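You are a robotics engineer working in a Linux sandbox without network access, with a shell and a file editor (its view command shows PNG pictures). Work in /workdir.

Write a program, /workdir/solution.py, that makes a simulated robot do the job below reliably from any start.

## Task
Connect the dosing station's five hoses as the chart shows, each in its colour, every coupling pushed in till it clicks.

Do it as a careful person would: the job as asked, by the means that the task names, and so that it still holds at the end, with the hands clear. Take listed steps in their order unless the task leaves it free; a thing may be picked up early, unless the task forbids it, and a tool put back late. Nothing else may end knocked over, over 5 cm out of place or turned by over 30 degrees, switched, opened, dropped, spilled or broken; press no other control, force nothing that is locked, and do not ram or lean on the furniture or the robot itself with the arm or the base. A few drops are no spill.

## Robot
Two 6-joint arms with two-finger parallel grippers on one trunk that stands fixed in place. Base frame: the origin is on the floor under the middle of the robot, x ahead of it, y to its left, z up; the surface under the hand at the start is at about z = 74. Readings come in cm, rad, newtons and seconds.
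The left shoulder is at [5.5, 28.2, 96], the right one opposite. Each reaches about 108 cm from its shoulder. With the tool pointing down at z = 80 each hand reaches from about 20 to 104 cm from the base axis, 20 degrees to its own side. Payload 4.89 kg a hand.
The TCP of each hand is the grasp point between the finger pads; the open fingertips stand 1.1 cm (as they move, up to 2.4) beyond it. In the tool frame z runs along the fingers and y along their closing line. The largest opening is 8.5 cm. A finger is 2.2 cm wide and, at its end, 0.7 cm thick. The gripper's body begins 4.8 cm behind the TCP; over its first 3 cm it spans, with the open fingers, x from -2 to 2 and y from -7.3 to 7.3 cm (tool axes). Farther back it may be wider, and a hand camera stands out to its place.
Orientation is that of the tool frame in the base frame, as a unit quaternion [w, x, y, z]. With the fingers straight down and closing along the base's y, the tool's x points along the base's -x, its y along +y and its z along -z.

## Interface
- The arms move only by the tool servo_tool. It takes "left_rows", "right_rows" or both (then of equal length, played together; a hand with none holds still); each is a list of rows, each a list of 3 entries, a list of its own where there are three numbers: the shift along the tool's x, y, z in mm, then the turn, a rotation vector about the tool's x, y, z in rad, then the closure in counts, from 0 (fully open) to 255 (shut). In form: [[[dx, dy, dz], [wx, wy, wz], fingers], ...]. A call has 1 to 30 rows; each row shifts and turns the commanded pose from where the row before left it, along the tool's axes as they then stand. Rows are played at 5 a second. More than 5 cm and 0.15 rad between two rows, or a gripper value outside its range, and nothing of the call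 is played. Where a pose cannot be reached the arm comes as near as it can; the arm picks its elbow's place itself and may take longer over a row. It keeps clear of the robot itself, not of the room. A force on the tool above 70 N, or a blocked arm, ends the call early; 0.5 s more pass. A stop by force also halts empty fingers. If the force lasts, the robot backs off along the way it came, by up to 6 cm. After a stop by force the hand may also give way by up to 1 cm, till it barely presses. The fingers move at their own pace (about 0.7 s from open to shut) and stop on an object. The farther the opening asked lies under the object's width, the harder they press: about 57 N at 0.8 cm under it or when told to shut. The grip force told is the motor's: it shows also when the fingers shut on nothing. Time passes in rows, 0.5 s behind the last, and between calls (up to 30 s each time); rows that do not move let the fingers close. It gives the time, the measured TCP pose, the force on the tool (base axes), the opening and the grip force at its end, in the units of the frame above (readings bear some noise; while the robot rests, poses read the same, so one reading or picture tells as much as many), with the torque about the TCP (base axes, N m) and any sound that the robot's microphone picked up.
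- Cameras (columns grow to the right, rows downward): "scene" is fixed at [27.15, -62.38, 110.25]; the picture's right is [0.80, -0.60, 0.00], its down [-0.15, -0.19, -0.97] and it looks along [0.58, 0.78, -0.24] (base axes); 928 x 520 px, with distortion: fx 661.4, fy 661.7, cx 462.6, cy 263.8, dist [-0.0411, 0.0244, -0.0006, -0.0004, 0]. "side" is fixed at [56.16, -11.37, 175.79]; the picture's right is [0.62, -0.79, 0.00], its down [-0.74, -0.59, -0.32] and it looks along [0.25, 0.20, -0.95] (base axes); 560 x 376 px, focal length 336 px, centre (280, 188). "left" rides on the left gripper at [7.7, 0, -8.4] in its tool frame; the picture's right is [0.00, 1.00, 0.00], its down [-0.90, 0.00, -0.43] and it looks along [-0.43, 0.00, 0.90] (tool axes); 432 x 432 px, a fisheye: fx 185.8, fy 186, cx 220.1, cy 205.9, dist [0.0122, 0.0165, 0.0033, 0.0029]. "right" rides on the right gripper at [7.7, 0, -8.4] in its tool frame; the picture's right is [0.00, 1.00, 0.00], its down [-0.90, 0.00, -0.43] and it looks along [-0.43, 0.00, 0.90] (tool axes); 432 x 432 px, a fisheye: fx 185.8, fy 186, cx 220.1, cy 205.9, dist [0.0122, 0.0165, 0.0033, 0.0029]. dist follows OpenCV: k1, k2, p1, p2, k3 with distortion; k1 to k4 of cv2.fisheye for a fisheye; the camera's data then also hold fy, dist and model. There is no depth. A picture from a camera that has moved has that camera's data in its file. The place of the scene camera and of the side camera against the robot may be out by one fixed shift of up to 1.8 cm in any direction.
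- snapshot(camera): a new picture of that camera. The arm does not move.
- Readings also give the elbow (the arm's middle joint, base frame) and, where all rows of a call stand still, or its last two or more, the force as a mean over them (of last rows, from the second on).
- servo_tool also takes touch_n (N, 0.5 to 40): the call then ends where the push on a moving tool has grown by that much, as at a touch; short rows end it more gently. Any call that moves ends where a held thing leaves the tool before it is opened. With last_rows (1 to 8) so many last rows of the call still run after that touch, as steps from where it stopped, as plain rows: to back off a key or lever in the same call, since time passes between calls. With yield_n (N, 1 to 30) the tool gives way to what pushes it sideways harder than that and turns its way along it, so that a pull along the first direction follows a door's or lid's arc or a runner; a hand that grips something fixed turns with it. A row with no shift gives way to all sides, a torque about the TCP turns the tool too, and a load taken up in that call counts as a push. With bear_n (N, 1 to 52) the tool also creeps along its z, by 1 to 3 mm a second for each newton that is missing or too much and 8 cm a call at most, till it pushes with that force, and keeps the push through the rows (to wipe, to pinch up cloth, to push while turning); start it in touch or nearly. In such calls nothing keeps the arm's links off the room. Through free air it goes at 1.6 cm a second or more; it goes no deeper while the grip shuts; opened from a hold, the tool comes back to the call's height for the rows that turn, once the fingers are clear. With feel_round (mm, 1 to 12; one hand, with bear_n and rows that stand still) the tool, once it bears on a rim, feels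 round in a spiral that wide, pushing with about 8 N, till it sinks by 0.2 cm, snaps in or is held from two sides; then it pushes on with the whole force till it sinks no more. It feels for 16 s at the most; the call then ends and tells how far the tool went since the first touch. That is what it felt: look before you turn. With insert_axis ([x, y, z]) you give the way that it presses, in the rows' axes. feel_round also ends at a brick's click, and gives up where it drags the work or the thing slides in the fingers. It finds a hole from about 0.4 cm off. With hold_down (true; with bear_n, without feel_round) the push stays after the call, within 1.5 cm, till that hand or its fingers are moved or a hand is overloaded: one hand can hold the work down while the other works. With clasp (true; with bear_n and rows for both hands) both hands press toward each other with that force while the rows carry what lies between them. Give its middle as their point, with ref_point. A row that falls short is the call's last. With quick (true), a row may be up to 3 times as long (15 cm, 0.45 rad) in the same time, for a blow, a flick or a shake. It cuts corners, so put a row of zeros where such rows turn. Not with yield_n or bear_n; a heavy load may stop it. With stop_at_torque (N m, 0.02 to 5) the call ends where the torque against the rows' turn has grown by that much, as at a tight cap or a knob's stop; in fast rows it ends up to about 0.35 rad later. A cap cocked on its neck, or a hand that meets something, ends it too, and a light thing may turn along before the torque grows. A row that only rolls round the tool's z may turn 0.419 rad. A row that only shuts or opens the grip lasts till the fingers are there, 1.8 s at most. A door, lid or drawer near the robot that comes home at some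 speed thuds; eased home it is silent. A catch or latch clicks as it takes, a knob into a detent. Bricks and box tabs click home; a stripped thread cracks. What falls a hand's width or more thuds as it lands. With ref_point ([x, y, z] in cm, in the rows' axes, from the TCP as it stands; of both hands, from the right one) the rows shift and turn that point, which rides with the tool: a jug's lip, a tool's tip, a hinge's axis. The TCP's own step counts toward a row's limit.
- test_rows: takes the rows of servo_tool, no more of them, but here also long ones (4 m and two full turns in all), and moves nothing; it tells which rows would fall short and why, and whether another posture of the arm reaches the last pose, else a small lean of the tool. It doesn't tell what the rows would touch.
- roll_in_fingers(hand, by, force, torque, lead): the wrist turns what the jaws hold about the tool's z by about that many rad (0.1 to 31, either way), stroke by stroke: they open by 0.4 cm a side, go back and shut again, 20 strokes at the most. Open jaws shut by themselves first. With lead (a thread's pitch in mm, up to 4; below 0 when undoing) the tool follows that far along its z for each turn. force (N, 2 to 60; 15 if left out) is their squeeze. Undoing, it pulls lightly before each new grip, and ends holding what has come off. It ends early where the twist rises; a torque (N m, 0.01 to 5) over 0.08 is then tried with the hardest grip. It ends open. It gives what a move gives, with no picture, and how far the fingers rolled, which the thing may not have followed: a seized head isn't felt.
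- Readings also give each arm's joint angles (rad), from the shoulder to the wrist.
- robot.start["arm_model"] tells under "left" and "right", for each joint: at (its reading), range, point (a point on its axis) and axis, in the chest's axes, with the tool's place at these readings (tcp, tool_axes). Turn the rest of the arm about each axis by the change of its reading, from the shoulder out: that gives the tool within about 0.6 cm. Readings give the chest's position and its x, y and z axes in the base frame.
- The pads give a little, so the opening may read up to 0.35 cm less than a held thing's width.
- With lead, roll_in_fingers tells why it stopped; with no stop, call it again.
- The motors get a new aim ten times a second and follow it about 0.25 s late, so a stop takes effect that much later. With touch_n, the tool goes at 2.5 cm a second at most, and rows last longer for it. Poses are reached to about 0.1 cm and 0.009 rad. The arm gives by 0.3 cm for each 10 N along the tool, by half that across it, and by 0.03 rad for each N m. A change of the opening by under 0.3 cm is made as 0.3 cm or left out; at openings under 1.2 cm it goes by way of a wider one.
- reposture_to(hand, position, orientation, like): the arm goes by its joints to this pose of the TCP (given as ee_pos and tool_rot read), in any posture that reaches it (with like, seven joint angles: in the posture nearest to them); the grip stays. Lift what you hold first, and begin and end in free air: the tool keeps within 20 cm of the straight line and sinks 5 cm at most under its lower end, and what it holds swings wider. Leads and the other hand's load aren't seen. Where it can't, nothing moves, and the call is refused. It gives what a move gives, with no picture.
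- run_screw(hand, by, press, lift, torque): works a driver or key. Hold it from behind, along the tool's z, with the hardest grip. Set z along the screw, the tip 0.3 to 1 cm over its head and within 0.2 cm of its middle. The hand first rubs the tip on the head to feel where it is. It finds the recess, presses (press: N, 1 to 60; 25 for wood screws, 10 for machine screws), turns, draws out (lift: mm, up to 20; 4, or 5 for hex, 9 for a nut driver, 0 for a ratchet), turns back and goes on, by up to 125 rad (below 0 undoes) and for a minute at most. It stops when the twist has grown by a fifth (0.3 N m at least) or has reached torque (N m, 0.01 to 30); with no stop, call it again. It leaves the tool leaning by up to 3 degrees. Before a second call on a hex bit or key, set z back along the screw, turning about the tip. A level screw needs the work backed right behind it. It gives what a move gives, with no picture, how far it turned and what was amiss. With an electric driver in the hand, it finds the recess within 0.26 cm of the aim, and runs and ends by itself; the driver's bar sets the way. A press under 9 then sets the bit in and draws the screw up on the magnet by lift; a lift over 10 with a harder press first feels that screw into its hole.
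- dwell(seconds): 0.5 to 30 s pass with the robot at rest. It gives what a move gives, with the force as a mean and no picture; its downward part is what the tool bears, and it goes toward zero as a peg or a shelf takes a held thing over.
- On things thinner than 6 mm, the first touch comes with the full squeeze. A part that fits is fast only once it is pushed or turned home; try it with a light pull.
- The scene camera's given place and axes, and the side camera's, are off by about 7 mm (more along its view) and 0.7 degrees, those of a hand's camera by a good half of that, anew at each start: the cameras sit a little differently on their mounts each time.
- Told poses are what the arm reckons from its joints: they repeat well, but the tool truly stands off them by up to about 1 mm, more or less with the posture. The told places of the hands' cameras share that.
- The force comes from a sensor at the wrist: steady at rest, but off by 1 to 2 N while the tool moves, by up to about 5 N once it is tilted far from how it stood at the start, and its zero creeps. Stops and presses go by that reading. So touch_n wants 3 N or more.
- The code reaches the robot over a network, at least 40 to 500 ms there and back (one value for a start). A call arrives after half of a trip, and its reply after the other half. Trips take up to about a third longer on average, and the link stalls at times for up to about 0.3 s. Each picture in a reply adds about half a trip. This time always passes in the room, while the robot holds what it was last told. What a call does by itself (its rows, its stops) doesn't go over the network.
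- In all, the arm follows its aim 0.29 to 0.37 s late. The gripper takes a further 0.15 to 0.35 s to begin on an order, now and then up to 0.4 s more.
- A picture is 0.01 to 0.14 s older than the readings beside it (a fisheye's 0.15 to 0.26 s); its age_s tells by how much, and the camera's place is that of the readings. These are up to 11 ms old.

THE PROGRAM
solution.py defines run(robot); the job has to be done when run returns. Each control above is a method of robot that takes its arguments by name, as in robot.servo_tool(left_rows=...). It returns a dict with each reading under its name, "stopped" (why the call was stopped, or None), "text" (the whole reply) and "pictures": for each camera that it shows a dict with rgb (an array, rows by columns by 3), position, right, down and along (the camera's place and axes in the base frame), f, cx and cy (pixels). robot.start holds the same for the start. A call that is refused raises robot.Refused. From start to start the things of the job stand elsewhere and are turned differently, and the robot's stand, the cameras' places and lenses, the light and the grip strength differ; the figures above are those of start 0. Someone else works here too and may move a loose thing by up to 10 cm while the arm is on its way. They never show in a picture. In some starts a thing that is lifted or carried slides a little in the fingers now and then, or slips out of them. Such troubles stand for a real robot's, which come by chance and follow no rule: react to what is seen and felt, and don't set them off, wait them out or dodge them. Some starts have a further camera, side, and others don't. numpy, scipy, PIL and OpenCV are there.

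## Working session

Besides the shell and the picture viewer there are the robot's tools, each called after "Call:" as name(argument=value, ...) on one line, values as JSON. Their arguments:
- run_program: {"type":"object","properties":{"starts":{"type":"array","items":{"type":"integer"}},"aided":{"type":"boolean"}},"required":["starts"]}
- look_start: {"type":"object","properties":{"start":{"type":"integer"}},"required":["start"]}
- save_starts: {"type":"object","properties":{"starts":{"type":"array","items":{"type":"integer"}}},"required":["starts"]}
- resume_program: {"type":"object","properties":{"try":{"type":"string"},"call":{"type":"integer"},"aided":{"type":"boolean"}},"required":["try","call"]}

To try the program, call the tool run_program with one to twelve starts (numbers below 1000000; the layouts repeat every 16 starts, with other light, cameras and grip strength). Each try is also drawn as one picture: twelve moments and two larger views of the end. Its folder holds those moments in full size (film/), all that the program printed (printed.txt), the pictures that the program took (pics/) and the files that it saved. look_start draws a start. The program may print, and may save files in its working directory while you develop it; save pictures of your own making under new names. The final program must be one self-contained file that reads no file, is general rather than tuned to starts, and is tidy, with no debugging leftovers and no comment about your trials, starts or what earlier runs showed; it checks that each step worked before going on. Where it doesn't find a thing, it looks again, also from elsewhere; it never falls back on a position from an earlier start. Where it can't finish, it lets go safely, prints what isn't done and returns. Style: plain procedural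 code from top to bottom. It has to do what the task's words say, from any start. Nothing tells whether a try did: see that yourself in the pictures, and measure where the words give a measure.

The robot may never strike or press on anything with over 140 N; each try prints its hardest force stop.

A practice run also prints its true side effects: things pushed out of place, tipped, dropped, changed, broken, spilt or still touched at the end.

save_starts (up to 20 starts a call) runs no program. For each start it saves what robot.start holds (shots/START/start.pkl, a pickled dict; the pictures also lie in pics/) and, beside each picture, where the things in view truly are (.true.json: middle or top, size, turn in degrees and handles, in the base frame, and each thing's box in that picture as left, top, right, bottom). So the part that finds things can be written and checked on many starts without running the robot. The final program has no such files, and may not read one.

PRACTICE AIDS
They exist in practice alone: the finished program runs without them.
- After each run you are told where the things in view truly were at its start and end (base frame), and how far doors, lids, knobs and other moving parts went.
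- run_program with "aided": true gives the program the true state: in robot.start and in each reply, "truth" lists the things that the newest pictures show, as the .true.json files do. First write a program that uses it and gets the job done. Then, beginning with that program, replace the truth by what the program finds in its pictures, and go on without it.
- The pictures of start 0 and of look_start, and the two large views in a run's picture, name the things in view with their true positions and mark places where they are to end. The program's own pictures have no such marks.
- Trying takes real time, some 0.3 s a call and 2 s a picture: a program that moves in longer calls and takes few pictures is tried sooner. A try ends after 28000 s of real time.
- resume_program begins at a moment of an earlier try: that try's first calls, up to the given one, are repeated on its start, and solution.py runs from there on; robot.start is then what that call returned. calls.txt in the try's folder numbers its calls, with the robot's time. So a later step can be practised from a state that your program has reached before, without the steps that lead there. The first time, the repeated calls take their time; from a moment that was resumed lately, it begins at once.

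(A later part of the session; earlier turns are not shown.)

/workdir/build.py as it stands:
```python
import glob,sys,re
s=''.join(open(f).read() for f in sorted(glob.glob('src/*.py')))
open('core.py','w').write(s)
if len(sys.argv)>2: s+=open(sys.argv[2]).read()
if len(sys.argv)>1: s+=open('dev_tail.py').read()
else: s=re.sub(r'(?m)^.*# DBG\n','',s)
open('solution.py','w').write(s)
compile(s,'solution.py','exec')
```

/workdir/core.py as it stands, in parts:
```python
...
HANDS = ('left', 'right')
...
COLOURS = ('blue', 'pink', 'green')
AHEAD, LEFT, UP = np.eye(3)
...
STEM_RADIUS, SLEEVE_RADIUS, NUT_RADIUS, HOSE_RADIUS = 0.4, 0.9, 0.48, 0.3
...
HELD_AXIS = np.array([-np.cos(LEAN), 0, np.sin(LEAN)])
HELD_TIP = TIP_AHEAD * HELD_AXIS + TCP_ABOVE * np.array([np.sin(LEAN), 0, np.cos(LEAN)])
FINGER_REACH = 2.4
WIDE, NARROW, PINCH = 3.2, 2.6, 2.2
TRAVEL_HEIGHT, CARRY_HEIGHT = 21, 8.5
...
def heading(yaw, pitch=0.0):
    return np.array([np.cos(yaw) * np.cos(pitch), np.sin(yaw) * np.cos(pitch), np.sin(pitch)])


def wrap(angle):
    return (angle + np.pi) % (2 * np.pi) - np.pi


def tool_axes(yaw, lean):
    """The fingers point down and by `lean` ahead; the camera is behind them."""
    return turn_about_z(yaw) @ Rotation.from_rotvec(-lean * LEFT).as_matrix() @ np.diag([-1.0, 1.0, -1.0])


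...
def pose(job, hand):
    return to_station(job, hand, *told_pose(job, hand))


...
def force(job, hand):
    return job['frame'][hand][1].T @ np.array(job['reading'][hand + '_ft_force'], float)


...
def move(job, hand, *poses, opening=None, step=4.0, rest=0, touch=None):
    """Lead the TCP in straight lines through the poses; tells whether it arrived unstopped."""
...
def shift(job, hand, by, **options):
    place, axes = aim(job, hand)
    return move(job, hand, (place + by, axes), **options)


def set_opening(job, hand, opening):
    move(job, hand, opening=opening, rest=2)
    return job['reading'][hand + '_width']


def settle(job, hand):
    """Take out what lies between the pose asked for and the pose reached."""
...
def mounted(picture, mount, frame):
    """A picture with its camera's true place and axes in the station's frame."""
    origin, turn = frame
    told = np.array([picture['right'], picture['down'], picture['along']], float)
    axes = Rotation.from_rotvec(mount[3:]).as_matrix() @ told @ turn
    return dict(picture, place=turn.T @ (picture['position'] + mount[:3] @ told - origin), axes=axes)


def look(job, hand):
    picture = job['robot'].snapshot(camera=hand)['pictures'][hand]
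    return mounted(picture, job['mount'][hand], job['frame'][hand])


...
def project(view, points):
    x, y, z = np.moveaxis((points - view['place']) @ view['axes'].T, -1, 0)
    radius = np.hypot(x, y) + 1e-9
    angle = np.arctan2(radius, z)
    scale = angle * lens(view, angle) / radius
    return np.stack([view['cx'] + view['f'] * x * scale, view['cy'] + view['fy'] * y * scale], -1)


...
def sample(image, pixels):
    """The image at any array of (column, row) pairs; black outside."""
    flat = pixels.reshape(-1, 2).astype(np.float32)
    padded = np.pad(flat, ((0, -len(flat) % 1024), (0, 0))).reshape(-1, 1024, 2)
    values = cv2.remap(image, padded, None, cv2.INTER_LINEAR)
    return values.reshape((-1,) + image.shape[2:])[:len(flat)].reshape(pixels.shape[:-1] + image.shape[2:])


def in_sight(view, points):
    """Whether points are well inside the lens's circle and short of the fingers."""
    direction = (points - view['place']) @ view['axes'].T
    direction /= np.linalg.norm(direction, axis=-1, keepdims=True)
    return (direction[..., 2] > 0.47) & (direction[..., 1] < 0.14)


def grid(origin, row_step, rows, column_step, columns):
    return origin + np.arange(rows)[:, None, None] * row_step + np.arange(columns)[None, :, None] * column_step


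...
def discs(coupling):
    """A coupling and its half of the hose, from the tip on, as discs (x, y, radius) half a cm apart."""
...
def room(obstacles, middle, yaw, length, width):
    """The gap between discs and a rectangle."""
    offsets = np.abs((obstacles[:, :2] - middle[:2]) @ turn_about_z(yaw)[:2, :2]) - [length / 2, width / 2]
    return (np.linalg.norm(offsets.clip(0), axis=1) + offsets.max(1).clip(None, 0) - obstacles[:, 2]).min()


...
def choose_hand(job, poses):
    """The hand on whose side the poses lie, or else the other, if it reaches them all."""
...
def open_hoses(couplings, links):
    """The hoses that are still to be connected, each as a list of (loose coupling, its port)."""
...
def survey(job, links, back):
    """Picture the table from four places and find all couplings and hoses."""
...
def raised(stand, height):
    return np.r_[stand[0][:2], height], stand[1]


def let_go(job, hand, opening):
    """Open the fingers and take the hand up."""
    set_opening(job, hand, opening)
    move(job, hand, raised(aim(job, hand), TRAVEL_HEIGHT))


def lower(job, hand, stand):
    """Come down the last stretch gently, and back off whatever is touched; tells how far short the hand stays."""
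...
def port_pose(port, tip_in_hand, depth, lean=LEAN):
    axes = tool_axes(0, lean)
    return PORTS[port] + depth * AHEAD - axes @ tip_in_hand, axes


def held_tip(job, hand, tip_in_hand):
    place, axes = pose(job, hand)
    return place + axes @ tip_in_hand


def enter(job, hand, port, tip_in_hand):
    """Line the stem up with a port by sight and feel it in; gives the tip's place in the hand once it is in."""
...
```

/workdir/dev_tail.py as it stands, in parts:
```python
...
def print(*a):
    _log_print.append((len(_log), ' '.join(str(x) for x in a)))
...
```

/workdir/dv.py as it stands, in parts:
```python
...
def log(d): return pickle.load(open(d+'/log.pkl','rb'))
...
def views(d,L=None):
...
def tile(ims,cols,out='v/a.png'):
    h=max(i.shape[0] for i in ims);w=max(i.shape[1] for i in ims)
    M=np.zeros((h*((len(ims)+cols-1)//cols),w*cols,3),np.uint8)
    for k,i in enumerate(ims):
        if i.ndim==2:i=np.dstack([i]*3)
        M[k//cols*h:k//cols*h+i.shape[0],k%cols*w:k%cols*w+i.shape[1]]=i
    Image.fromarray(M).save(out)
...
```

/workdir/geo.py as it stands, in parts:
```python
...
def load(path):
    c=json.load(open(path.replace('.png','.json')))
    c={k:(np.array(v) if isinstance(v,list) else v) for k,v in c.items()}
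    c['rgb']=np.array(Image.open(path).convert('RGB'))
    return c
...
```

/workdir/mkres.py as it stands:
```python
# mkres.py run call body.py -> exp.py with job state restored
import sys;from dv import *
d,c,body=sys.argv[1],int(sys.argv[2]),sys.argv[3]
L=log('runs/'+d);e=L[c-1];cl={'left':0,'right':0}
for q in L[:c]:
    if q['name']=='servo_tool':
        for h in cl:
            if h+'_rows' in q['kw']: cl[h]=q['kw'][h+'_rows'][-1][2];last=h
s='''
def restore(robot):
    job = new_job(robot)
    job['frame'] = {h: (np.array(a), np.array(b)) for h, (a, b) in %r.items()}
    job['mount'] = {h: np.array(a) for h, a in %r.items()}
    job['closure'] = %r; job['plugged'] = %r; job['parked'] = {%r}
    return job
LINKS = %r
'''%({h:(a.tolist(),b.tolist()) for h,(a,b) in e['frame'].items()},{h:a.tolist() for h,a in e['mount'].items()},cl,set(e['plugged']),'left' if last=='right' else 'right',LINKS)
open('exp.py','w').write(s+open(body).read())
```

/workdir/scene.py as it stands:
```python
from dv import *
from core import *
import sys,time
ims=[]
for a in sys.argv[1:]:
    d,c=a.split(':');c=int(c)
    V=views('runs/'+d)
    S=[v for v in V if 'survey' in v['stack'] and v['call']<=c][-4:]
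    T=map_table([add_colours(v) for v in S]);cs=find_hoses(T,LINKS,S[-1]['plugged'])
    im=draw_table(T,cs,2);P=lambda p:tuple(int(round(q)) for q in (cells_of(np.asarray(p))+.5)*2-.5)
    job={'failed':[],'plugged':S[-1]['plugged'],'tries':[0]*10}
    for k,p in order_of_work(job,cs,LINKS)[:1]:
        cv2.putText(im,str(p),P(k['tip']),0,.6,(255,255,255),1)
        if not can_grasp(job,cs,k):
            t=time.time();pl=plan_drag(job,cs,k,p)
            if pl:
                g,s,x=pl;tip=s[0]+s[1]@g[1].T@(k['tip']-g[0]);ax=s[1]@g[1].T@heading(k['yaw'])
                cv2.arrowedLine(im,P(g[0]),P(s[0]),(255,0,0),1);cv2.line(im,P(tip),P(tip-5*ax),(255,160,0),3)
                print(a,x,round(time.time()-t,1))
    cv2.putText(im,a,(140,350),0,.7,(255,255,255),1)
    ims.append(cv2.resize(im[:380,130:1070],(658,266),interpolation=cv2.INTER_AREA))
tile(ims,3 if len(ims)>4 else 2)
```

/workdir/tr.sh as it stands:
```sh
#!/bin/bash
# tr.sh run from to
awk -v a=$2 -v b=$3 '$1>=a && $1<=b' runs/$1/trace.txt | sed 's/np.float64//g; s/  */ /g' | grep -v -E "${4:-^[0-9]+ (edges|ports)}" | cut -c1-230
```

```bash
cd /workdir && ./tr.sh 010_start27 0 999 "edges" | cut -c1-400; grep TRIAL runs/010_start27/trace.txt | cut -c200-
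```

```text
4 stem ((-0.09), (0.0)) [-0.81 -0.02 -0.01]
6 probe 0 0 0.89 [-7.9 1.7 0.8] False
17 TRIAL 0 0 0.89:-8,3,1 0.91:-12,1,1 0.97:-14,2,1 1.01:-17,2,0 1.02:-20,0,1 1.03:-22,1,1 1.06:-26,1,2 1.07:-27,1,-0 1.15:-30,1,-0 1.17:-34,2,0 (array([-0.9, 24.1, 3.8]), -90.0, 92, [76.9, 78.9])
28 PULL 1.16:-25 1.17:-16 1.17:-6 1.16:2 1.00:7 0.68:7 0.18:-0 -0.10:-0 -0.46:0 -0.69:-0 (array([-2.8, 24.2, 4. ]), -91.0, 87, [77.0, 79.1]) -0.69
32 stem ((-0.21), (-3.0)) [-0.9 -0.03 0. ]
34 probe 0 0 0.78 [ 6. -0.7 0.1] True
50 TRIAL 2 0 0.76:7,1,-1 0.75:2,2,-0 0.76:-2,1,0 0.77:-7,1,1 0.85:-6,1,1 0.92:-9,1,0 0.92:-12,1,1 0.99:-14,0,1 1.02:-18,2,1 1.02:-20,0,1 1.04:-21,1,2 1.08:-25,1,1 1.08:-26,1,1 1.15:-29,0,1 1.15:-33,2,-0 (array([-0.9, 24.1, 3.9]), 
61 PULL 1.16:-23 1.16:-14 1.16:-3 1.15:4 0.97:8 0.67:6 0.12:0 -0.09:1 -0.45:1 -0.72:0 (array([-2.8, 24.1, 4. ]), -91.0, 88, [77.1, 79.1]) -0.72
65 stem ((-0.24), (-6.5)) [-1.05 -0.03 0.01]
68 probe 0 0 0.96 [-9.9 0.6 3.5] False
78 TRIAL -2 0 0.97:-11,3,2 1.01:-14,3,2 1.05:-19,2,2 1.05:-19,2,1 1.09:-22,1,2 1.10:-24,0,0 1.14:-27,1,1 1.14:-32,1,1 1.16:-36,1,1 (array([-1. , 24.1, 4. ]), -90.0, 87, [77.1, 79.1])
89 PULL 1.19:-24 1.20:-15 1.19:-5 1.18:3 1.17:13 1.03:17 0.61:14 -0.10:0 -0.36:-0 -0.74:1 (array([-2.8, 24.1, 4.2]), -91.0, 86, [77.2, 79.3]) -0.74
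93 stem ((-0.18), (-9.5)) [-0.75 -0.06 -0.01]
95 probe 0 0 0.97 [-8.2 1.3 2. ] False
106 TRIAL 0 2 1.00:-9,1,1 1.03:-15,0,2 1.03:-16,0,2 1.07:-19,0,1 1.11:-21,2,1 1.15:-25,2,2 1.15:-26,1,0 1.17:-29,1,0 1.17:-30,1,1 1.18:-34,1,2 (array([-0.9, 24. , 3.9]), -88.0, 89, [77.1, 78.9])
117 PULL 1.18:-28 1.19:-16 1.19:-7 1.19:1 1.10:8 0.73:6 0.28:1 -0.07:-0 -0.34:-0 -0.60:-0 (array([-2.8, 24. , 4. ]), -89.0, 88, [77.2, 79.1]) -0.6
121 stem ((-0.15), (-11.5)) [-0.78 0.05 -0.05]
123 probe 0 0 0.22 [1.1 0. 3.1] True
126 stem ((0.0), (0.0)) [-0.83 0.01 -0.09]
128 probe 0 0 0.01 [1.1 1.1 2.6] True
131 stem ((-0.12), (-0.5)) [-0.81 -0. -0.1 ]
133 probe 0.22 0 -0.01 [ 0.9 -2.7 2.7] True
136 stem ((-0.03), (0.5)) [-0.8 0.03 -0.07]
138 probe -0.22 0 -0.27 [-0.8 -1.4 1.4] True
141 stem ((-0.12), (0.0)) [-0.79 0.01 -0.02]
143 probe 0 0.2 0.94 [-9.4 0.7 0. ] False
153 TRIAL 0 -2 0.96:-8,3,-3 0.97:-14,2,-1 1.01:-14,2,-0 1.01:-18,1,1 1.06:-21,1,1 1.06:-23,1,1 1.08:-26,-0,0 1.14:-27,1,-0 1.15:-33,2,1 (array([-0.9, 24.1, 3.9]), -92.0, 89, [77.1, 79.0])
164 PULL 1.16:-22 1.16:-15 1.15:-4 1.16:4 1.10:12 0.74:10 0.12:0 -0.18:1 -0.48:0 -0.78:1 (array([-2.9, 24.1, 4. ]), -92.0, 86, [77.1, 79.2]) -0.78
168 stem ((-0.24), (-15.5)) [-0.84 -0.01 0.06]

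2,-0 (array([-0.9, 24.1,  3.9]), -90.0, 91, [77.0, 78.9])
```

```bash
cd /workdir; cat > b1.py <<'E'
def state(job, hand):
    r = job['robot'].snapshot(camera=hand); t = r.get('truth', []); t = t['things'] if isinstance(t, dict) else t
    o, R = job['frame'][hand]; p = pose(job, hand)[0]
    c = min((c for c in t if 'coupling' in c['name']), key=lambda c: np.linalg.norm(np.array(c['centre']) - o - p))
    return (np.array(c['centre']) - o).round(1), c['yaw'], c['tilt']
def ramp(job, hand, zero, t, label):
    out = []
    for _ in range(32):
        f = force(job, hand) - zero
        out.append('%.2f:%.0f,%.0f,%.0f' % (held_tip(job, hand, t)[0], *f))
        if 'snap' in job['heard'] or f[0] < -60 or held_tip(job, hand, t)[0] > 1.9: break
        shift(job, hand, np.array([0.16, 0.012 * f[1], 0.015 * f[2]]), rest=1)
    print(label, job['heard'], ' '.join(out), state(job, hand), job['reading'][hand + '_width'], job['reading'][hand + '_moment'])
    shift(job, hand, f[0] * np.array([0.035, 0, 0.003]), rest=1)
def pull(job, hand, zero, t):
    out = []
    for _ in range(14):
        shift(job, hand, -0.25 * AHEAD, rest=1); f = force(job, hand) - zero
        out.append('%.2f:%.0f' % (held_tip(job, hand, t)[0], f[0]))
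        if held_tip(job, hand, t)[0] < 1.0: break
    print('PULL', ' '.join(out), state(job, hand))
def run(robot):
    job = restore(robot); hand = 'left'; port = 1; tih = HELD_TIP.copy()
    move(job, hand, port_pose(port, tih, -2.2), step=1.0, rest=3)
    zero = force(job, hand)
    t = enter(job, hand, port, tih)
    ramp(job, hand, zero, t, 'GRIP')
    edge = np.array([-1.1, 0, FINGER_REACH])
    for low in (0.3, 0.0, 0.6):
        set_opening(job, hand, NARROW)
        move(job, hand, port_pose(port, HELD_TIP, state(job, hand)[0][0] + 2.1), step=1.0, rest=1); settle(job, hand)
        set_opening(job, hand, 0)
        pull(job, hand, zero, HELD_TIP)
        d = state(job, hand)[0][0] + 2.1
        if d < 0.5: break
        set_opening(job, hand, NARROW)
        p, R = port_pose(port, edge, d - 4.2 - 0.15)
        move(job, hand, (p - low * UP, R), step=1.0, rest=1); settle(job, hand)
        print('w', set_opening(job, hand, 0), state(job, hand), force(job, hand) - zero)
        ramp(job, hand, zero, edge + 4.2 * HELD_AXIS, 'NUT %.1f' % low)
E
python3 mkres.py 009_start27 47 b1.py && python3 build.py dev exp.py
```

```text
(no output)
```

Call:
resume_program(try="009_start27", call=47, aided=true)

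```text
start 27: the program ran to its end; ended at 167 s after 60 calls; force stops 0; side effects: ds pink hose1 a is still touched; picture: runs/011_start27/film.png
truly, at the start (base frame, cm): blue hose middle [64.2, 32.0, 74.5]; blue coupling middle [77.1, 29.6, 74.9], turned -121.0 degrees; blue coupling middle [72.6, 22.1, 74.9], turned -119.0 degrees; pink hose middle [72.2, 20.0, 74.4]; pink coupling middle [84.3, 24.9, 74.9], turned -88.0 degrees; pink coupling middle [84.7, 15.9, 74.9], turned -88.0 degrees; blue hose middle [67.5, 9.7, 74.4]; blue coupling middle [80.7, 10.1, 74.9], turned -108.0 degrees; blue coupling middle [77.9, 1.6, 74.9], turned -108.0 degrees; pink hose middle [67.6, -13.1, 74.4]; pink coupling middle [76.7, -3.7, 74.9], turned -64.0 degrees; pink coupling middle [80.6, -11.8, 74.9], turned -64.0 degrees; green hose middle [73.0, -26.2, 74.4]; green coupling middle [85.4, -21.7, 74.9], turned -90.0 degrees; green coupling middle [85.3, -30.7, 74.9], turned -90.0 degrees
truly, at the end (base frame, cm): blue hose middle [65.2, 33.8, 74.5]; blue coupling middle [77.3, 30.0, 74.9], turned -125.0 degrees; blue coupling middle [75.1, 27.3, 74.9], turned -103.0 degrees; pink hose middle [75.3, 24.6, 75.2]; pink coupling middle [87.8, 30.0, 78.1], turned -90.0 degrees; pink coupling middle [86.5, 15.5, 74.9], turned -108.0 degrees; blue hose middle [67.5, 9.7, 74.4]; blue coupling middle [80.7, 10.1, 74.9], turned -108.0 degrees; blue coupling middle [77.9, 1.6, 74.9], turned -108.0 degrees; pink hose middle [67.6, -13.1, 74.4]; pink coupling middle [76.7, -3.7, 74.9], turned -64.0 degrees; pink coupling middle [80.6, -11.8, 74.9], turned -64.0 degrees; green hose middle [73.0, -26.2, 74.4]; green coupling middle [85.4, -21.7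, 74.9], turned -90.0 degrees; green coupling middle [85.3, -30.7, 74.9], turned -90.0 degrees
PULL 1.52:8 1.52:15 1.50:24 1.17:21 0.37:2 (array([-1.7, 24.1,  4. ]), -90.0, 88) | real s 120
```

```bash
cd /workdir && grep -v edges $(ls -d runs/* | tail -1)/trace.txt | sed 's/np.float64//g; s/  */ /g'
```

```text
4 stem ((-0.09), (0.0)) [-0.81 -0.02 -0.01]
6 probe 0 0 0.9 [-9.9 1.7 1.7] False
19 GRIP 0.90:-11,3,2 0.92:-12,1,1 0.97:-18,2,2 0.97:-20,2,2 1.01:-23,1,2 1.07:-27,1,2 1.10:-31,1,2 1.15:-34,0,1 1.28:-35,2,3 1.39:-36,1,3 1.64:-36,1,4 1.77:-36,0,3 1.92:-36,1,3 (array([-1. , 24.1, 3.8]), -90.0, 93) 1.8 [0.06, 1.01, 0.04]
27 PULL 1.03:9 0.71:7 (array([-1.3, 24.1, 3.8]), -90.0, 92)
32 w 0.49 (array([-1.3, 24.1, 3.8]), -89.0, 92) [ 0.4003299 -0.19933884 1. ]
48 NUT 0.3 heard: snap 0.52:0,-0,1 0.63:-5,0,1 0.68:-7,0,1 0.81:-8,0,1 0.87:-11,1,0 0.90:-12,1,1 0.98:-18,1,2 0.99:-19,-0,1 1.01:-27,1,2 1.15:-28,1,2 1.17:-31,1,2 1.17:-35,1,3 1.18:-40,3,2 1.21:-46,1,3 1.21:-49,3,3 1.65:-41,0,4 (array([-0.5, 24.1, 3.9]), -90.0, 90) 0.49 [0.05, 0.78, 0.08]
59 PULL 1.52:8 1.52:15 1.50:24 1.17:21 0.37:2 (array([-1.7, 24.1, 4. ]), -90.0, 88)
```

```bash
cd /workdir; python3 - <<'E'
from dv import *
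L=log('runs/009_start30')
for i,e in enumerate(L):
    r=e['reply']
    if e['name']=='servo_tool' and r['stopped'] and 'touch' not in r['stopped']:
        print(i+1,e['stack'][:5],r['stopped'])
        for k in range(i-4,i+2):
            q=L[k]
            if q['name']=='servo_tool':
                h=[x for x in q['kw'] if x.endswith('rows')][0][:-5]
                print('  ',k+1,q['stack'][:4],(np.array(q['reply'][h+'_ee_pos'])-q['frame'][h][0]).round(2),q['reply'][h+'_ft_force'],q['reply'][h+'_width'])
E
./tr.sh 009_start30 550 700 "edges|ports|push"|cut -c1-210 | grep -v seen;  ./tr.sh 009_start28 100 162 "edges|ports|push|seen"
```

```text
347 ['move', 'free_coupling', 'take_a_step', 'connect_all', 'run'] stopped in row 16 (left hand): the force on the tool changed by as much as was asked; the commanded pose now lies on the row's line, as far along as the tool got
   343 ['move', 'settle', 'lower', 'free_coupling'] [-12.3   16.13   5.97] [-0.4, 0.5, 0.2] 2.2
   344 ['move', 'lower', 'free_coupling', 'take_a_step'] [-12.33  16.11   2.52] [-0.1, 0.7, 0.3] 2.2
   345 ['move', 'set_opening', 'free_coupling', 'take_a_step'] [-12.33  16.11   2.53] [0.1, 0.4, 0.4] 0.53
   346 ['move', 'free_coupling', 'take_a_step', 'connect_all'] [-12.32  16.11   7.51] [0.0, 0.3, -1.1] 0.53
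   347 ['move', 'free_coupling', 'take_a_step', 'connect_all'] [-17.21  11.5    7.63] [3.1, 1.6, -0.9] 0.53
   348 ['move', 'set_opening', 'let_go', 'free_coupling'] [-17.24  11.46   7.59] [3.7, 0.5, -0.7] 2.24
349 ['move', 'let_go', 'free_coupling', 'take_a_step', 'connect_all'] stopped in row 4 (left hand): the force on the tool passed its limit at 102 N (the readings are from after the stop); the commanded pose is now the measured one
   345 ['move', 'set_opening', 'free_coupling', 'take_a_step'] [-12.33  16.11   2.53] [0.1, 0.4, 0.4] 0.53
   346 ['move', 'free_coupling', 'take_a_step', 'connect_all'] [-12.32  16.11   7.51] [0.0, 0.3, -1.1] 0.53
   347 ['move', 'free_coupling', 'take_a_step', 'connect_all'] [-17.21  11.5    7.63] [3.1, 1.6, -0.9] 0.53
   348 ['move', 'set_opening', 'let_go', 'free_coupling'] [-17.24  11.46   7.59] [3.7, 0.5, -0.7] 2.24
   349 ['move', 'let_go', 'free_coupling', 'take_a_step'] [-14.96  12.02  15.35] [15.1, -0.6, -13.6] 2.2
   350 ['move', 'survey', 'connect_all', 'run'] [-9.26  9.88 23.16] [-0.4, 0.3, -0.1] 8.51
439 ['move', 'shift', 'enter', 'plug', 'connect'] stopped in row 14 (right hand): the force on the tool changed by as much as was asked; the commanded pose now lies on the row's line, as far along as the tool got
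   435 ['move', 'enter', 'plug', 'connect'] [-4.65  8.    5.84] [-0.2, -1.1, 0.2] 1.8
   436 ['move', 'enter', 'plug', 'connect'] [-4.66  8.01  5.85] [-0.4, -1.2, 0.2] 1.8
   438 ['move', 'enter', 'plug', 'connect'] [-4.36  8.04  5.84] [0.0, -1.1, -0.1] 1.8
   439 ['move', 'shift', 'enter', 'plug'] [-3.1   7.96  5.86] [7.5, 1.3, -2.0] 1.8
   440 ['move', 'shift', 'press', 'push_home'] [-3.11  7.96  5.86] [1.8, -2.0, -0.5] 1.8
517 ['move', 'shift', 'enter', 'plug', 'connect'] stopped in row 15 (right hand): the force on the tool changed by as much as was asked; the commanded pose now lies on the row's line, as far along as the tool got
   513 ['move', 'enter', 'plug', 'connect'] [-4.71  7.93  5.76] [-0.6, -0.8, -0.4] 1.8
   514 ['move', 'enter', 'plug', 'connect'] [-4.73  7.94  5.75] [-0.6, -0.9, -0.6] 1.8
   516 ['move', 'enter', 'plug', 'connect'] [-4.59  7.97  5.55] [-0.2, -1.2, -0.3] 1.8
   517 ['move', 'shift', 'enter', 'plug'] [-3.25  7.98  5.59] [7.7, 0.4, -1.8] 1.8
   518 ['move', 'shift', 'press', 'push_home'] [-3.25  7.99  5.59] [1.7, -2.2, 1.3] 1.8
550 eased [-0.4 -0.1 -0.6]
563 free right blue [-2.9 -4.4 0.9] -15.0 7 [-10. -2.1 2.5] [-15.5 -0.3 2.5] -2.0 False
569 pinched 0.53
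585 free right blue [-7.8 -8.2 0.9] -38.0 7 [-13.5 -3.3 2.5] [-20.5 -6.3 2.5] 38.0 False
591 pinched 0.53
607 free right blue [ -8.8 -12.3 0.9] -45.0 7 [-14.1 -6.9 2.5] [-23.1 -8.4 2.5] 28.0 False
612 pinched 0.53
628 free right blue [ -9.8 -15. 0.9] -38.0 7 [-16.5 -7.1 2.5] [-18.7 -15.8 2.5] 38.0 False
633 pinched 0.48
649 free right blue [-12.7 -18.3 0.9] -53.0 7 [-18.9 -9.8 2.5] [-18.5 -15. 2.5] 35.0 False
654 pinched 0.53
670 free right blue [-12.9 -18.5 0.9] -53.0 7 [-18. -11.7 2.5] [-26. -10.6 2.5] 18.0 False
676 pinched 0.53
690 next blue [-14.7 -11.9 0.9] -53.0 7
696 fit [0.06 0.18 0. ] [-14.68 -11.72 0.9 ] [-51.4 1.1] 0.18
698 short 0.08 False
699 width 1.8
700 carried 1.8 [-0.1 -0.3 -0.4]
106 next blue [-6. 7.2 0.9] -7.0 0
111 fit [-0.17 -0.03 0. ] [-6.2 7.19 0.9 ] [-11.1 -3.6] 0.17
114 short 0.05 False
115 width 1.8
116 carried 1.8 [-0.1 -0.4 0.6]
120 stem ((0.09), (-0.5)) [-0.88 -0.02 0.02]
123 probe 0 0 0.24 [-0.3 1.7 0.8] True
126 stem ((0.06), (-1.0)) [-0.89 -0.06 -0.03]
128 probe 0 0 -0.04 [0.4 0.3 2.2] True
131 stem ((0.03), (1.0)) [-0.79 -0.06 -0.04]
134 probe 0.22 0 0.34 [-2.3 -1.9 0.7] True
137 stem ((0.3), (2.0)) [-0.79 -0.05 0.09]
140 probe -0.22 0 -0.61 [-1.2 0.2 0.4] True
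143 stem ((-0.06), (6.5)) [-0.73 -0.06 0.04]
145 probe 0 0.2 0.06 [-0.8 -0.5 -0.5] True
148 stem ((0.15), (5.5)) [-0.75 -0.06 0.01]
```

```bash
cd /workdir && ./tr.sh 009_start28 436 610 "edges|ports|push" | cut -c1-215; sed -i 's/v\[.call.\]<=c\]\[-4:\]/v["call"]<=c][-4:]/' scene.py; python3 scene.py 009_start28:440 009_start28:474 009_start28:521 009_start28:543 009_start28:565 009_start30:338 009_start30:562 009_start30:606 009_start30:669
```

```text
441 seen b(-13,27,-7 d8 s27) b(-14,19,-7 d8 s27) b(-10,11,-30 d8 s28) b(-9,35,22 d9 s28) p1(2,24,0 d18 s28) p4(2,2,0 d19 s28) p5(2,-4,0 d8 s27) p8(2,-24,0 d9 s27) g6(2,-12,0 d7 s28) g9(2,-32,0 d8 s28)
441 next blue [-9.8 11.1 0.9] -30.0 7
446 fit [0. 0.24 0. ] [-9.79 11.39 0.9 ] [-29.4 0.6] 0.17
449 short -0.02 False
450 width 1.8
451 carried 1.8 [ 0.2 -0.7 -0.8]
455 stem ((0.09), (-0.5)) [-0.8 0.01 0.03]
457 probe 0 0 0.95 [-9.8 -2.1 1.6] False
462 eased [-0.6 1.1 -2.5]
473 seen b7(2,-18,0 d7 s14) b(-12,18,68 d8 s14) b(-10,11,30 d21 s14) b(-10,10,-45 d20 s14) p1(2,24,0 d21 s28) p4(2,2,0 d21 s28) p5(2,-4,0 d9 s27) p8(2,-24,0 d11 s27) g6(2,-12,0 d9 s28) g9(2,-32,0 d9 s28)
475 free right blue [-11.8 17.7 0.9] 68.0 3 [-17.5 1.7 2.5] [-24.4 -10.4 2.5] 1.0 False
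480 pinched 0.51
494 seen b7(2,-18,0 d8 s3) b(-20,5,82 d8 s3) b(-16,6,53 d8 s3 alone) b(-14,3,7 d8 s8 alone) p1(2,24,0 d19 s27) p4(2,2,0 d20 s27) p5(2,-4,0 d9 s27) p8(2,-24,0 d10 s27) g6(2,-12,0 d9 s27) g9(2,-32,0 d9 s27)
503 seen b7(2,-18,0 d9 s4) b(-19,5,75 d9 s4) b(-15,5,30 d10 s4 alone) b(-23,-1,-135 d15 s770 alone) p1(2,24,0 d19 s27) p4(2,2,0 d20 s27) p5(2,-4,0 d9 s27) p8(2,-24,0 d10 s27) g6(2,-12,0 d8 s27) g9(2,-32,0 d9 s27)
512 seen b7(2,-18,0 d14 s9) b(-19,5,75 d10 s9) b(-14,4,22 d12 s9) b(-0,-25,-45 d10 s9) p1(2,24,0 d21 s24) p4(2,2,0 d20 s24) p5(2,-4,0 d12 s26) p8(2,-24,0 d13 s26) g6(2,-12,0 d11 s25) g9(2,-32,0 d11 s25)
521 seen b7(2,-18,0 d9 s28) b(-20,5,82 d9 s28) b(-16,2,-45 d25 s10) b(-23,-1,-142 d23 s10) p1(2,24,0 d19 s27) p4(2,2,0 d20 s27) p5(2,-4,0 d10 s27) p8(2,-24,0 d10 s27) g6(2,-12,0 d9 s28) g9(2,-32,0 d9 s28)
522 free right blue [-19.9 5.5 0.9] 82.0 3 [-21.7 -3.8 2.5] [-29.8 -1.6 2.5] -31.0 False
528 pinched 0.57
542 seen b7(2,-18,0 d8 s27) b(-19,4,60 d8 s27) b(-15,1,-45 d14 s53 alone) b(-25,-4,-142 d13 s53 alone) p1(2,24,0 d18 s27) p4(2,2,0 d20 s27) p5(2,-4,0 d10 s27) p8(2,-24,0 d10 s27) g6(2,-12,0 d9 s27) g9(2,-32,0 d9 s27
544 free right blue [-19.1 3.5 0.9] 60.0 3 [-25. -6.3 2.5] [-27.8 -4.1 2.5] 9.0 False
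549 pinched 0.48
563 seen b7(2,-18,0 d7 s27) b(-23,6,82 d8 s27) b(-15,1,-45 d13 s32 alone) b(-26,-2,-120 d17 s32 alone) p1(2,24,0 d19 s27) p4(2,2,0 d20 s27) p5(2,-4,0 d9 s27) p8(2,-24,0 d10 s27) g6(2,-12,0 d8 s27) g9(2,-32,0 d9 s27)
572 seen b7(2,-18,0 d7 s28) b(-23,6,82 d8 s28) b(-15,1,-45 d13 s29 alone) b(-25,-2,-120 d16 s29 alone) p1(2,24,0 d19 s27) p4(2,2,0 d20 s27) p5(2,-4,0 d9 s27) p8(2,-24,0 d10 s27) g6(2,-12,0 d8 s28) g9(2,-32,0 d9 s28)
581 seen b7(2,-18,0 d9 s1) b(-23,6,82 d11 s1) b(-15,1,-45 d13 s27 alone) b(-1,-26,-53 d9 s1 alone) p1(2,24,0 d20 s24) p4(2,2,0 d20 s24) p5(2,-4,0 d11 s26) p8(2,-24,0 d12 s26) g6(2,-12,0 d11 s25) g9(2,-32,0 d11 s25)
590 seen b7(2,-18,0 d7 s28) b(-23,6,82 d7 s28) b(-15,1,-45 d12 s38 alone) b(-26,-2,-120 d17 s38 alone) p1(2,24,0 d19 s27) p4(2,2,0 d20 s27) p5(2,-4,0 d9 s27) p8(2,-24,0 d10 s27) g6(2,-12,0 d9 s27) g9(2,-32,0 d9 s27)
599 seen b7(2,-18,0 d8 s27) b(-23,6,82 d8 s27) b(-15,1,-45 d13 s34 alone) b(-25,-2,-120 d17 s34 alone) p1(2,24,0 d19 s27) p4(2,2,0 d20 s27) p5(2,-4,0 d9 s27) p8(2,-24,0 d10 s27) g6(2,-12,0 d8 s27) g9(2,-32,0 d9 s27)
600 Not connected: DETERGENT OUT, A IN, A OUT
009_start28:474 False 0.6
009_start28:521 False 0.7
009_start28:543 False 0.7
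009_start30:338 True 0.6
009_start30:562 False 0.7
009_start30:606 False 0.8
009_start30:669 False 0.8
```

View /workdir/v/a.png

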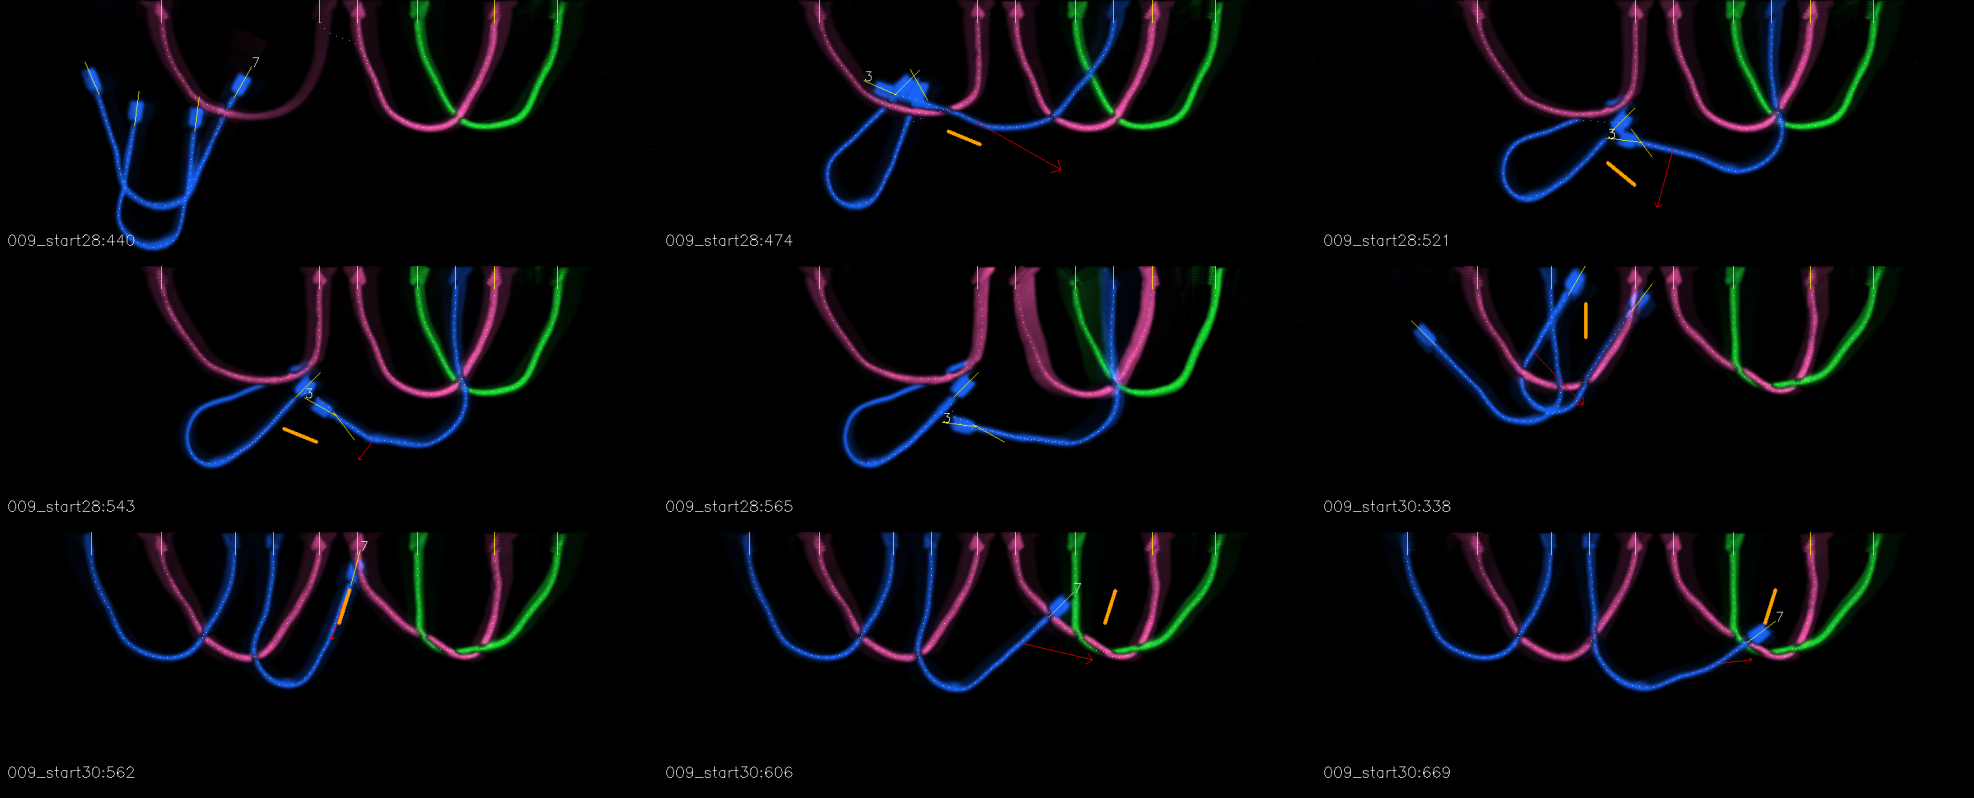

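```bash
cd /workdir
python3 - <<'E'
from dv import *
from core import *
ims=[]
for d in ('009_start24','009_start28'):
    V=[v for v in views('runs/'+d) if 'survey' in v['stack']][:4]
    P=grid(np.array([5.,75,0]),-.3*AHEAD,230,-.3*LEFT,500)
    out=np.zeros(P.shape,np.uint8);best=np.full(P.shape[:2],1e9)
    for v in V:
        dist=np.where(in_sight(v,P),np.linalg.norm(P-v['place'],axis=-1),1e9);m=dist<best
        out[m]=sample(v['rgb'],project(v,P))[m];best=np.minimum(best,dist)
    for x in range(0,-61,-10): cv2.putText(out,str(x),(0,int((5-x)/.3)),0,.35,(255,0,0),1)
    ims.append(out)
ims.append(np.array(Image.open('start0/pics/000_side.png').convert('RGB').resize((372,250))))
tile(ims,3)
E
```

```text
(no output)
```

View /workdir/v/a.png

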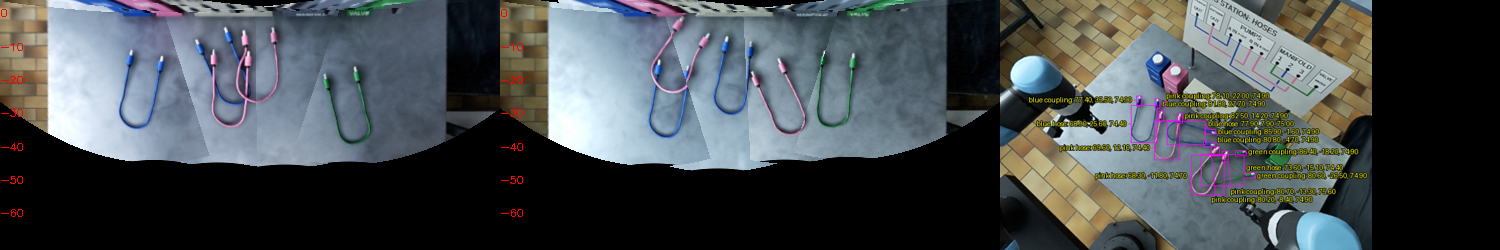

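```bash
cd /workdir && ls shots | tr '\n' ' '; python3 - <<'E'
from dv import *
from core import *
ims=[]
for s in (0,8,9,12,13,15):
    try: S=pickle.load(open('shots/%d/start.pkl'%s,'rb'))
    except Exception as e: print(e);continue
    P=grid(np.array([100.,80,74]),-.5*AHEAD,190,-.5*LEFT,320)
    out=np.zeros(P.shape,np.uint8);best=np.full(P.shape[:2],1e9)
    for h in HANDS:
        v=mounted(S['pictures'][h],np.zeros(6),(np.zeros(3),np.eye(3)))
        dist=np.linalg.norm(P-v['place'],axis=-1);m=dist<best
        out[m]=sample(v['rgb'],project(v,P))[m];best=np.minimum(best,dist)
    for x in range(90,9,-10): cv2.putText(out,str(x),(0,int((100-x)/.5)+4),0,.35,(255,0,0),1);cv2.line(out,(150,int((100-x)/.5)),(170,int((100-x)/.5)),(255,0,0))
    ims.append(out)
tile(ims,3)
E
```

```text
0 1 10 11 12 13 14 15 2 3 4 5 6 7 8 9 
```

View /workdir/v/a.png

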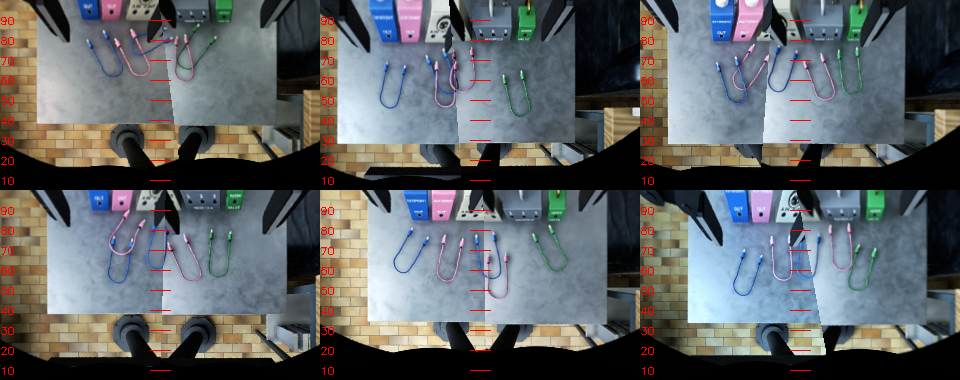

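```bash
cd /workdir; cp -r src src_v1; cat > exp2.py <<'E'
BAYS = (42, 22, 2, -18, -38)
LIFT = 23
BEND = 4.7

def bay_place(bay, along):
    """The place and direction of a hose in its bay, `along` from its middle toward the right end."""
    angle = np.clip(along / BEND, -np.pi / 2, np.pi / 2)
    direction = angle - np.pi / 2
    return np.array([-44 + BEND - BEND * np.cos(angle), bay - BEND * np.sin(angle), 0]) + (along - angle * BEND) * heading(direction), direction

def stage(job, couplings, left, bay):
    way = left['way']; middle = len(way) // 2
    others = [discs(c) for c in couplings if c is not left and c is not left['mate']]
    options = []
    for index in range(middle - 20, middle + 21):
        along = way[index + 2] - way[index - 2]
        direction = np.arctan2(along[1], along[0])
        own = np.delete(way, np.s_[index - 5:index + 6], 0)
        gap = room(np.vstack(others + [np.c_[own, np.full(len(own), HOSE_RADIUS)]]), way[index], direction, 2.4, PINCH + 1.4)
        spot, onward = bay_place(bay, 0.5 * (index - middle))
        for flip in (0, np.pi):
            yaws = wrap(direction + flip), wrap(onward + flip)
            if max(np.abs(yaws)) < 2.2:
                options.append((0.3 * abs(index - middle) + 20 * max(0, 0.5 - gap) + (yaws[1] * bay > 0), way[index], spot, yaws, gap, index - middle))
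    _, place, spot, yaws, gap, off = min(options, key=lambda o: o[0])
    grasp = np.r_[place, 0.12 + FINGER_REACH], tool_axes(yaws[0], 0)
    goal = spot + (0.6 + FINGER_REACH) * UP, tool_axes(yaws[1], 0)
    top = grasp[0] + [0.6 * LIFT * np.cos(left['yaw']), 0.6 * LIFT * np.sin(left['yaw']), LIFT], grasp[1]
    over = goal[0] + [0.7 * LIFT, 0, LIFT], goal[1]
    hand = choose_hand(job, [raised(grasp, TRAVEL_HEIGHT), grasp, top, over, goal])
    print('stage', hand, COLOURS[left['colour']], place.round(1), off, round(gap, 1), np.degrees(yaws).round(), bay)
    if hand is None: return
    move(job, hand, raised(grasp, TRAVEL_HEIGHT), raised(grasp, 12), opening=PINCH, rest=2)
    if lower(job, hand, grasp) < 0.9:
        width = set_opening(job, hand, 0.2)
        print('pinched', width)
        if 0.25 < width < 0.9:
            move(job, hand, top, step=1.5, rest=2)
            other = HANDS[hand == 'left']
            job['robot'].snapshot(camera='scene'); print(force(job, hand).round(1))
            move(job, hand, over, step=1.5, rest=2)
            job['robot'].snapshot(camera='scene')
            move(job, hand, (goal[0] + [0.22 * LIFT, 0, 0.55 * LIFT], goal[1]), goal, step=1.5, rest=1)
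    let_go(job, hand, 4)

def connect_all(job, links):
    order = [(0, 2), (1, 4), (3, 7), (5, 8), (6, 9)]
    for k in range(6):
        couplings = survey(job, links, back=4.0)
        if k == 5: break
        for hose in open_hoses(couplings, links):
            if hose[0][1] == order[k][0] and len(hose) == 2:
                stage(job, couplings, hose[0][0], BAYS[k])
MAP_ROWS = 255
E
python3 build.py dev exp2.py
```

```text
(no output)
```

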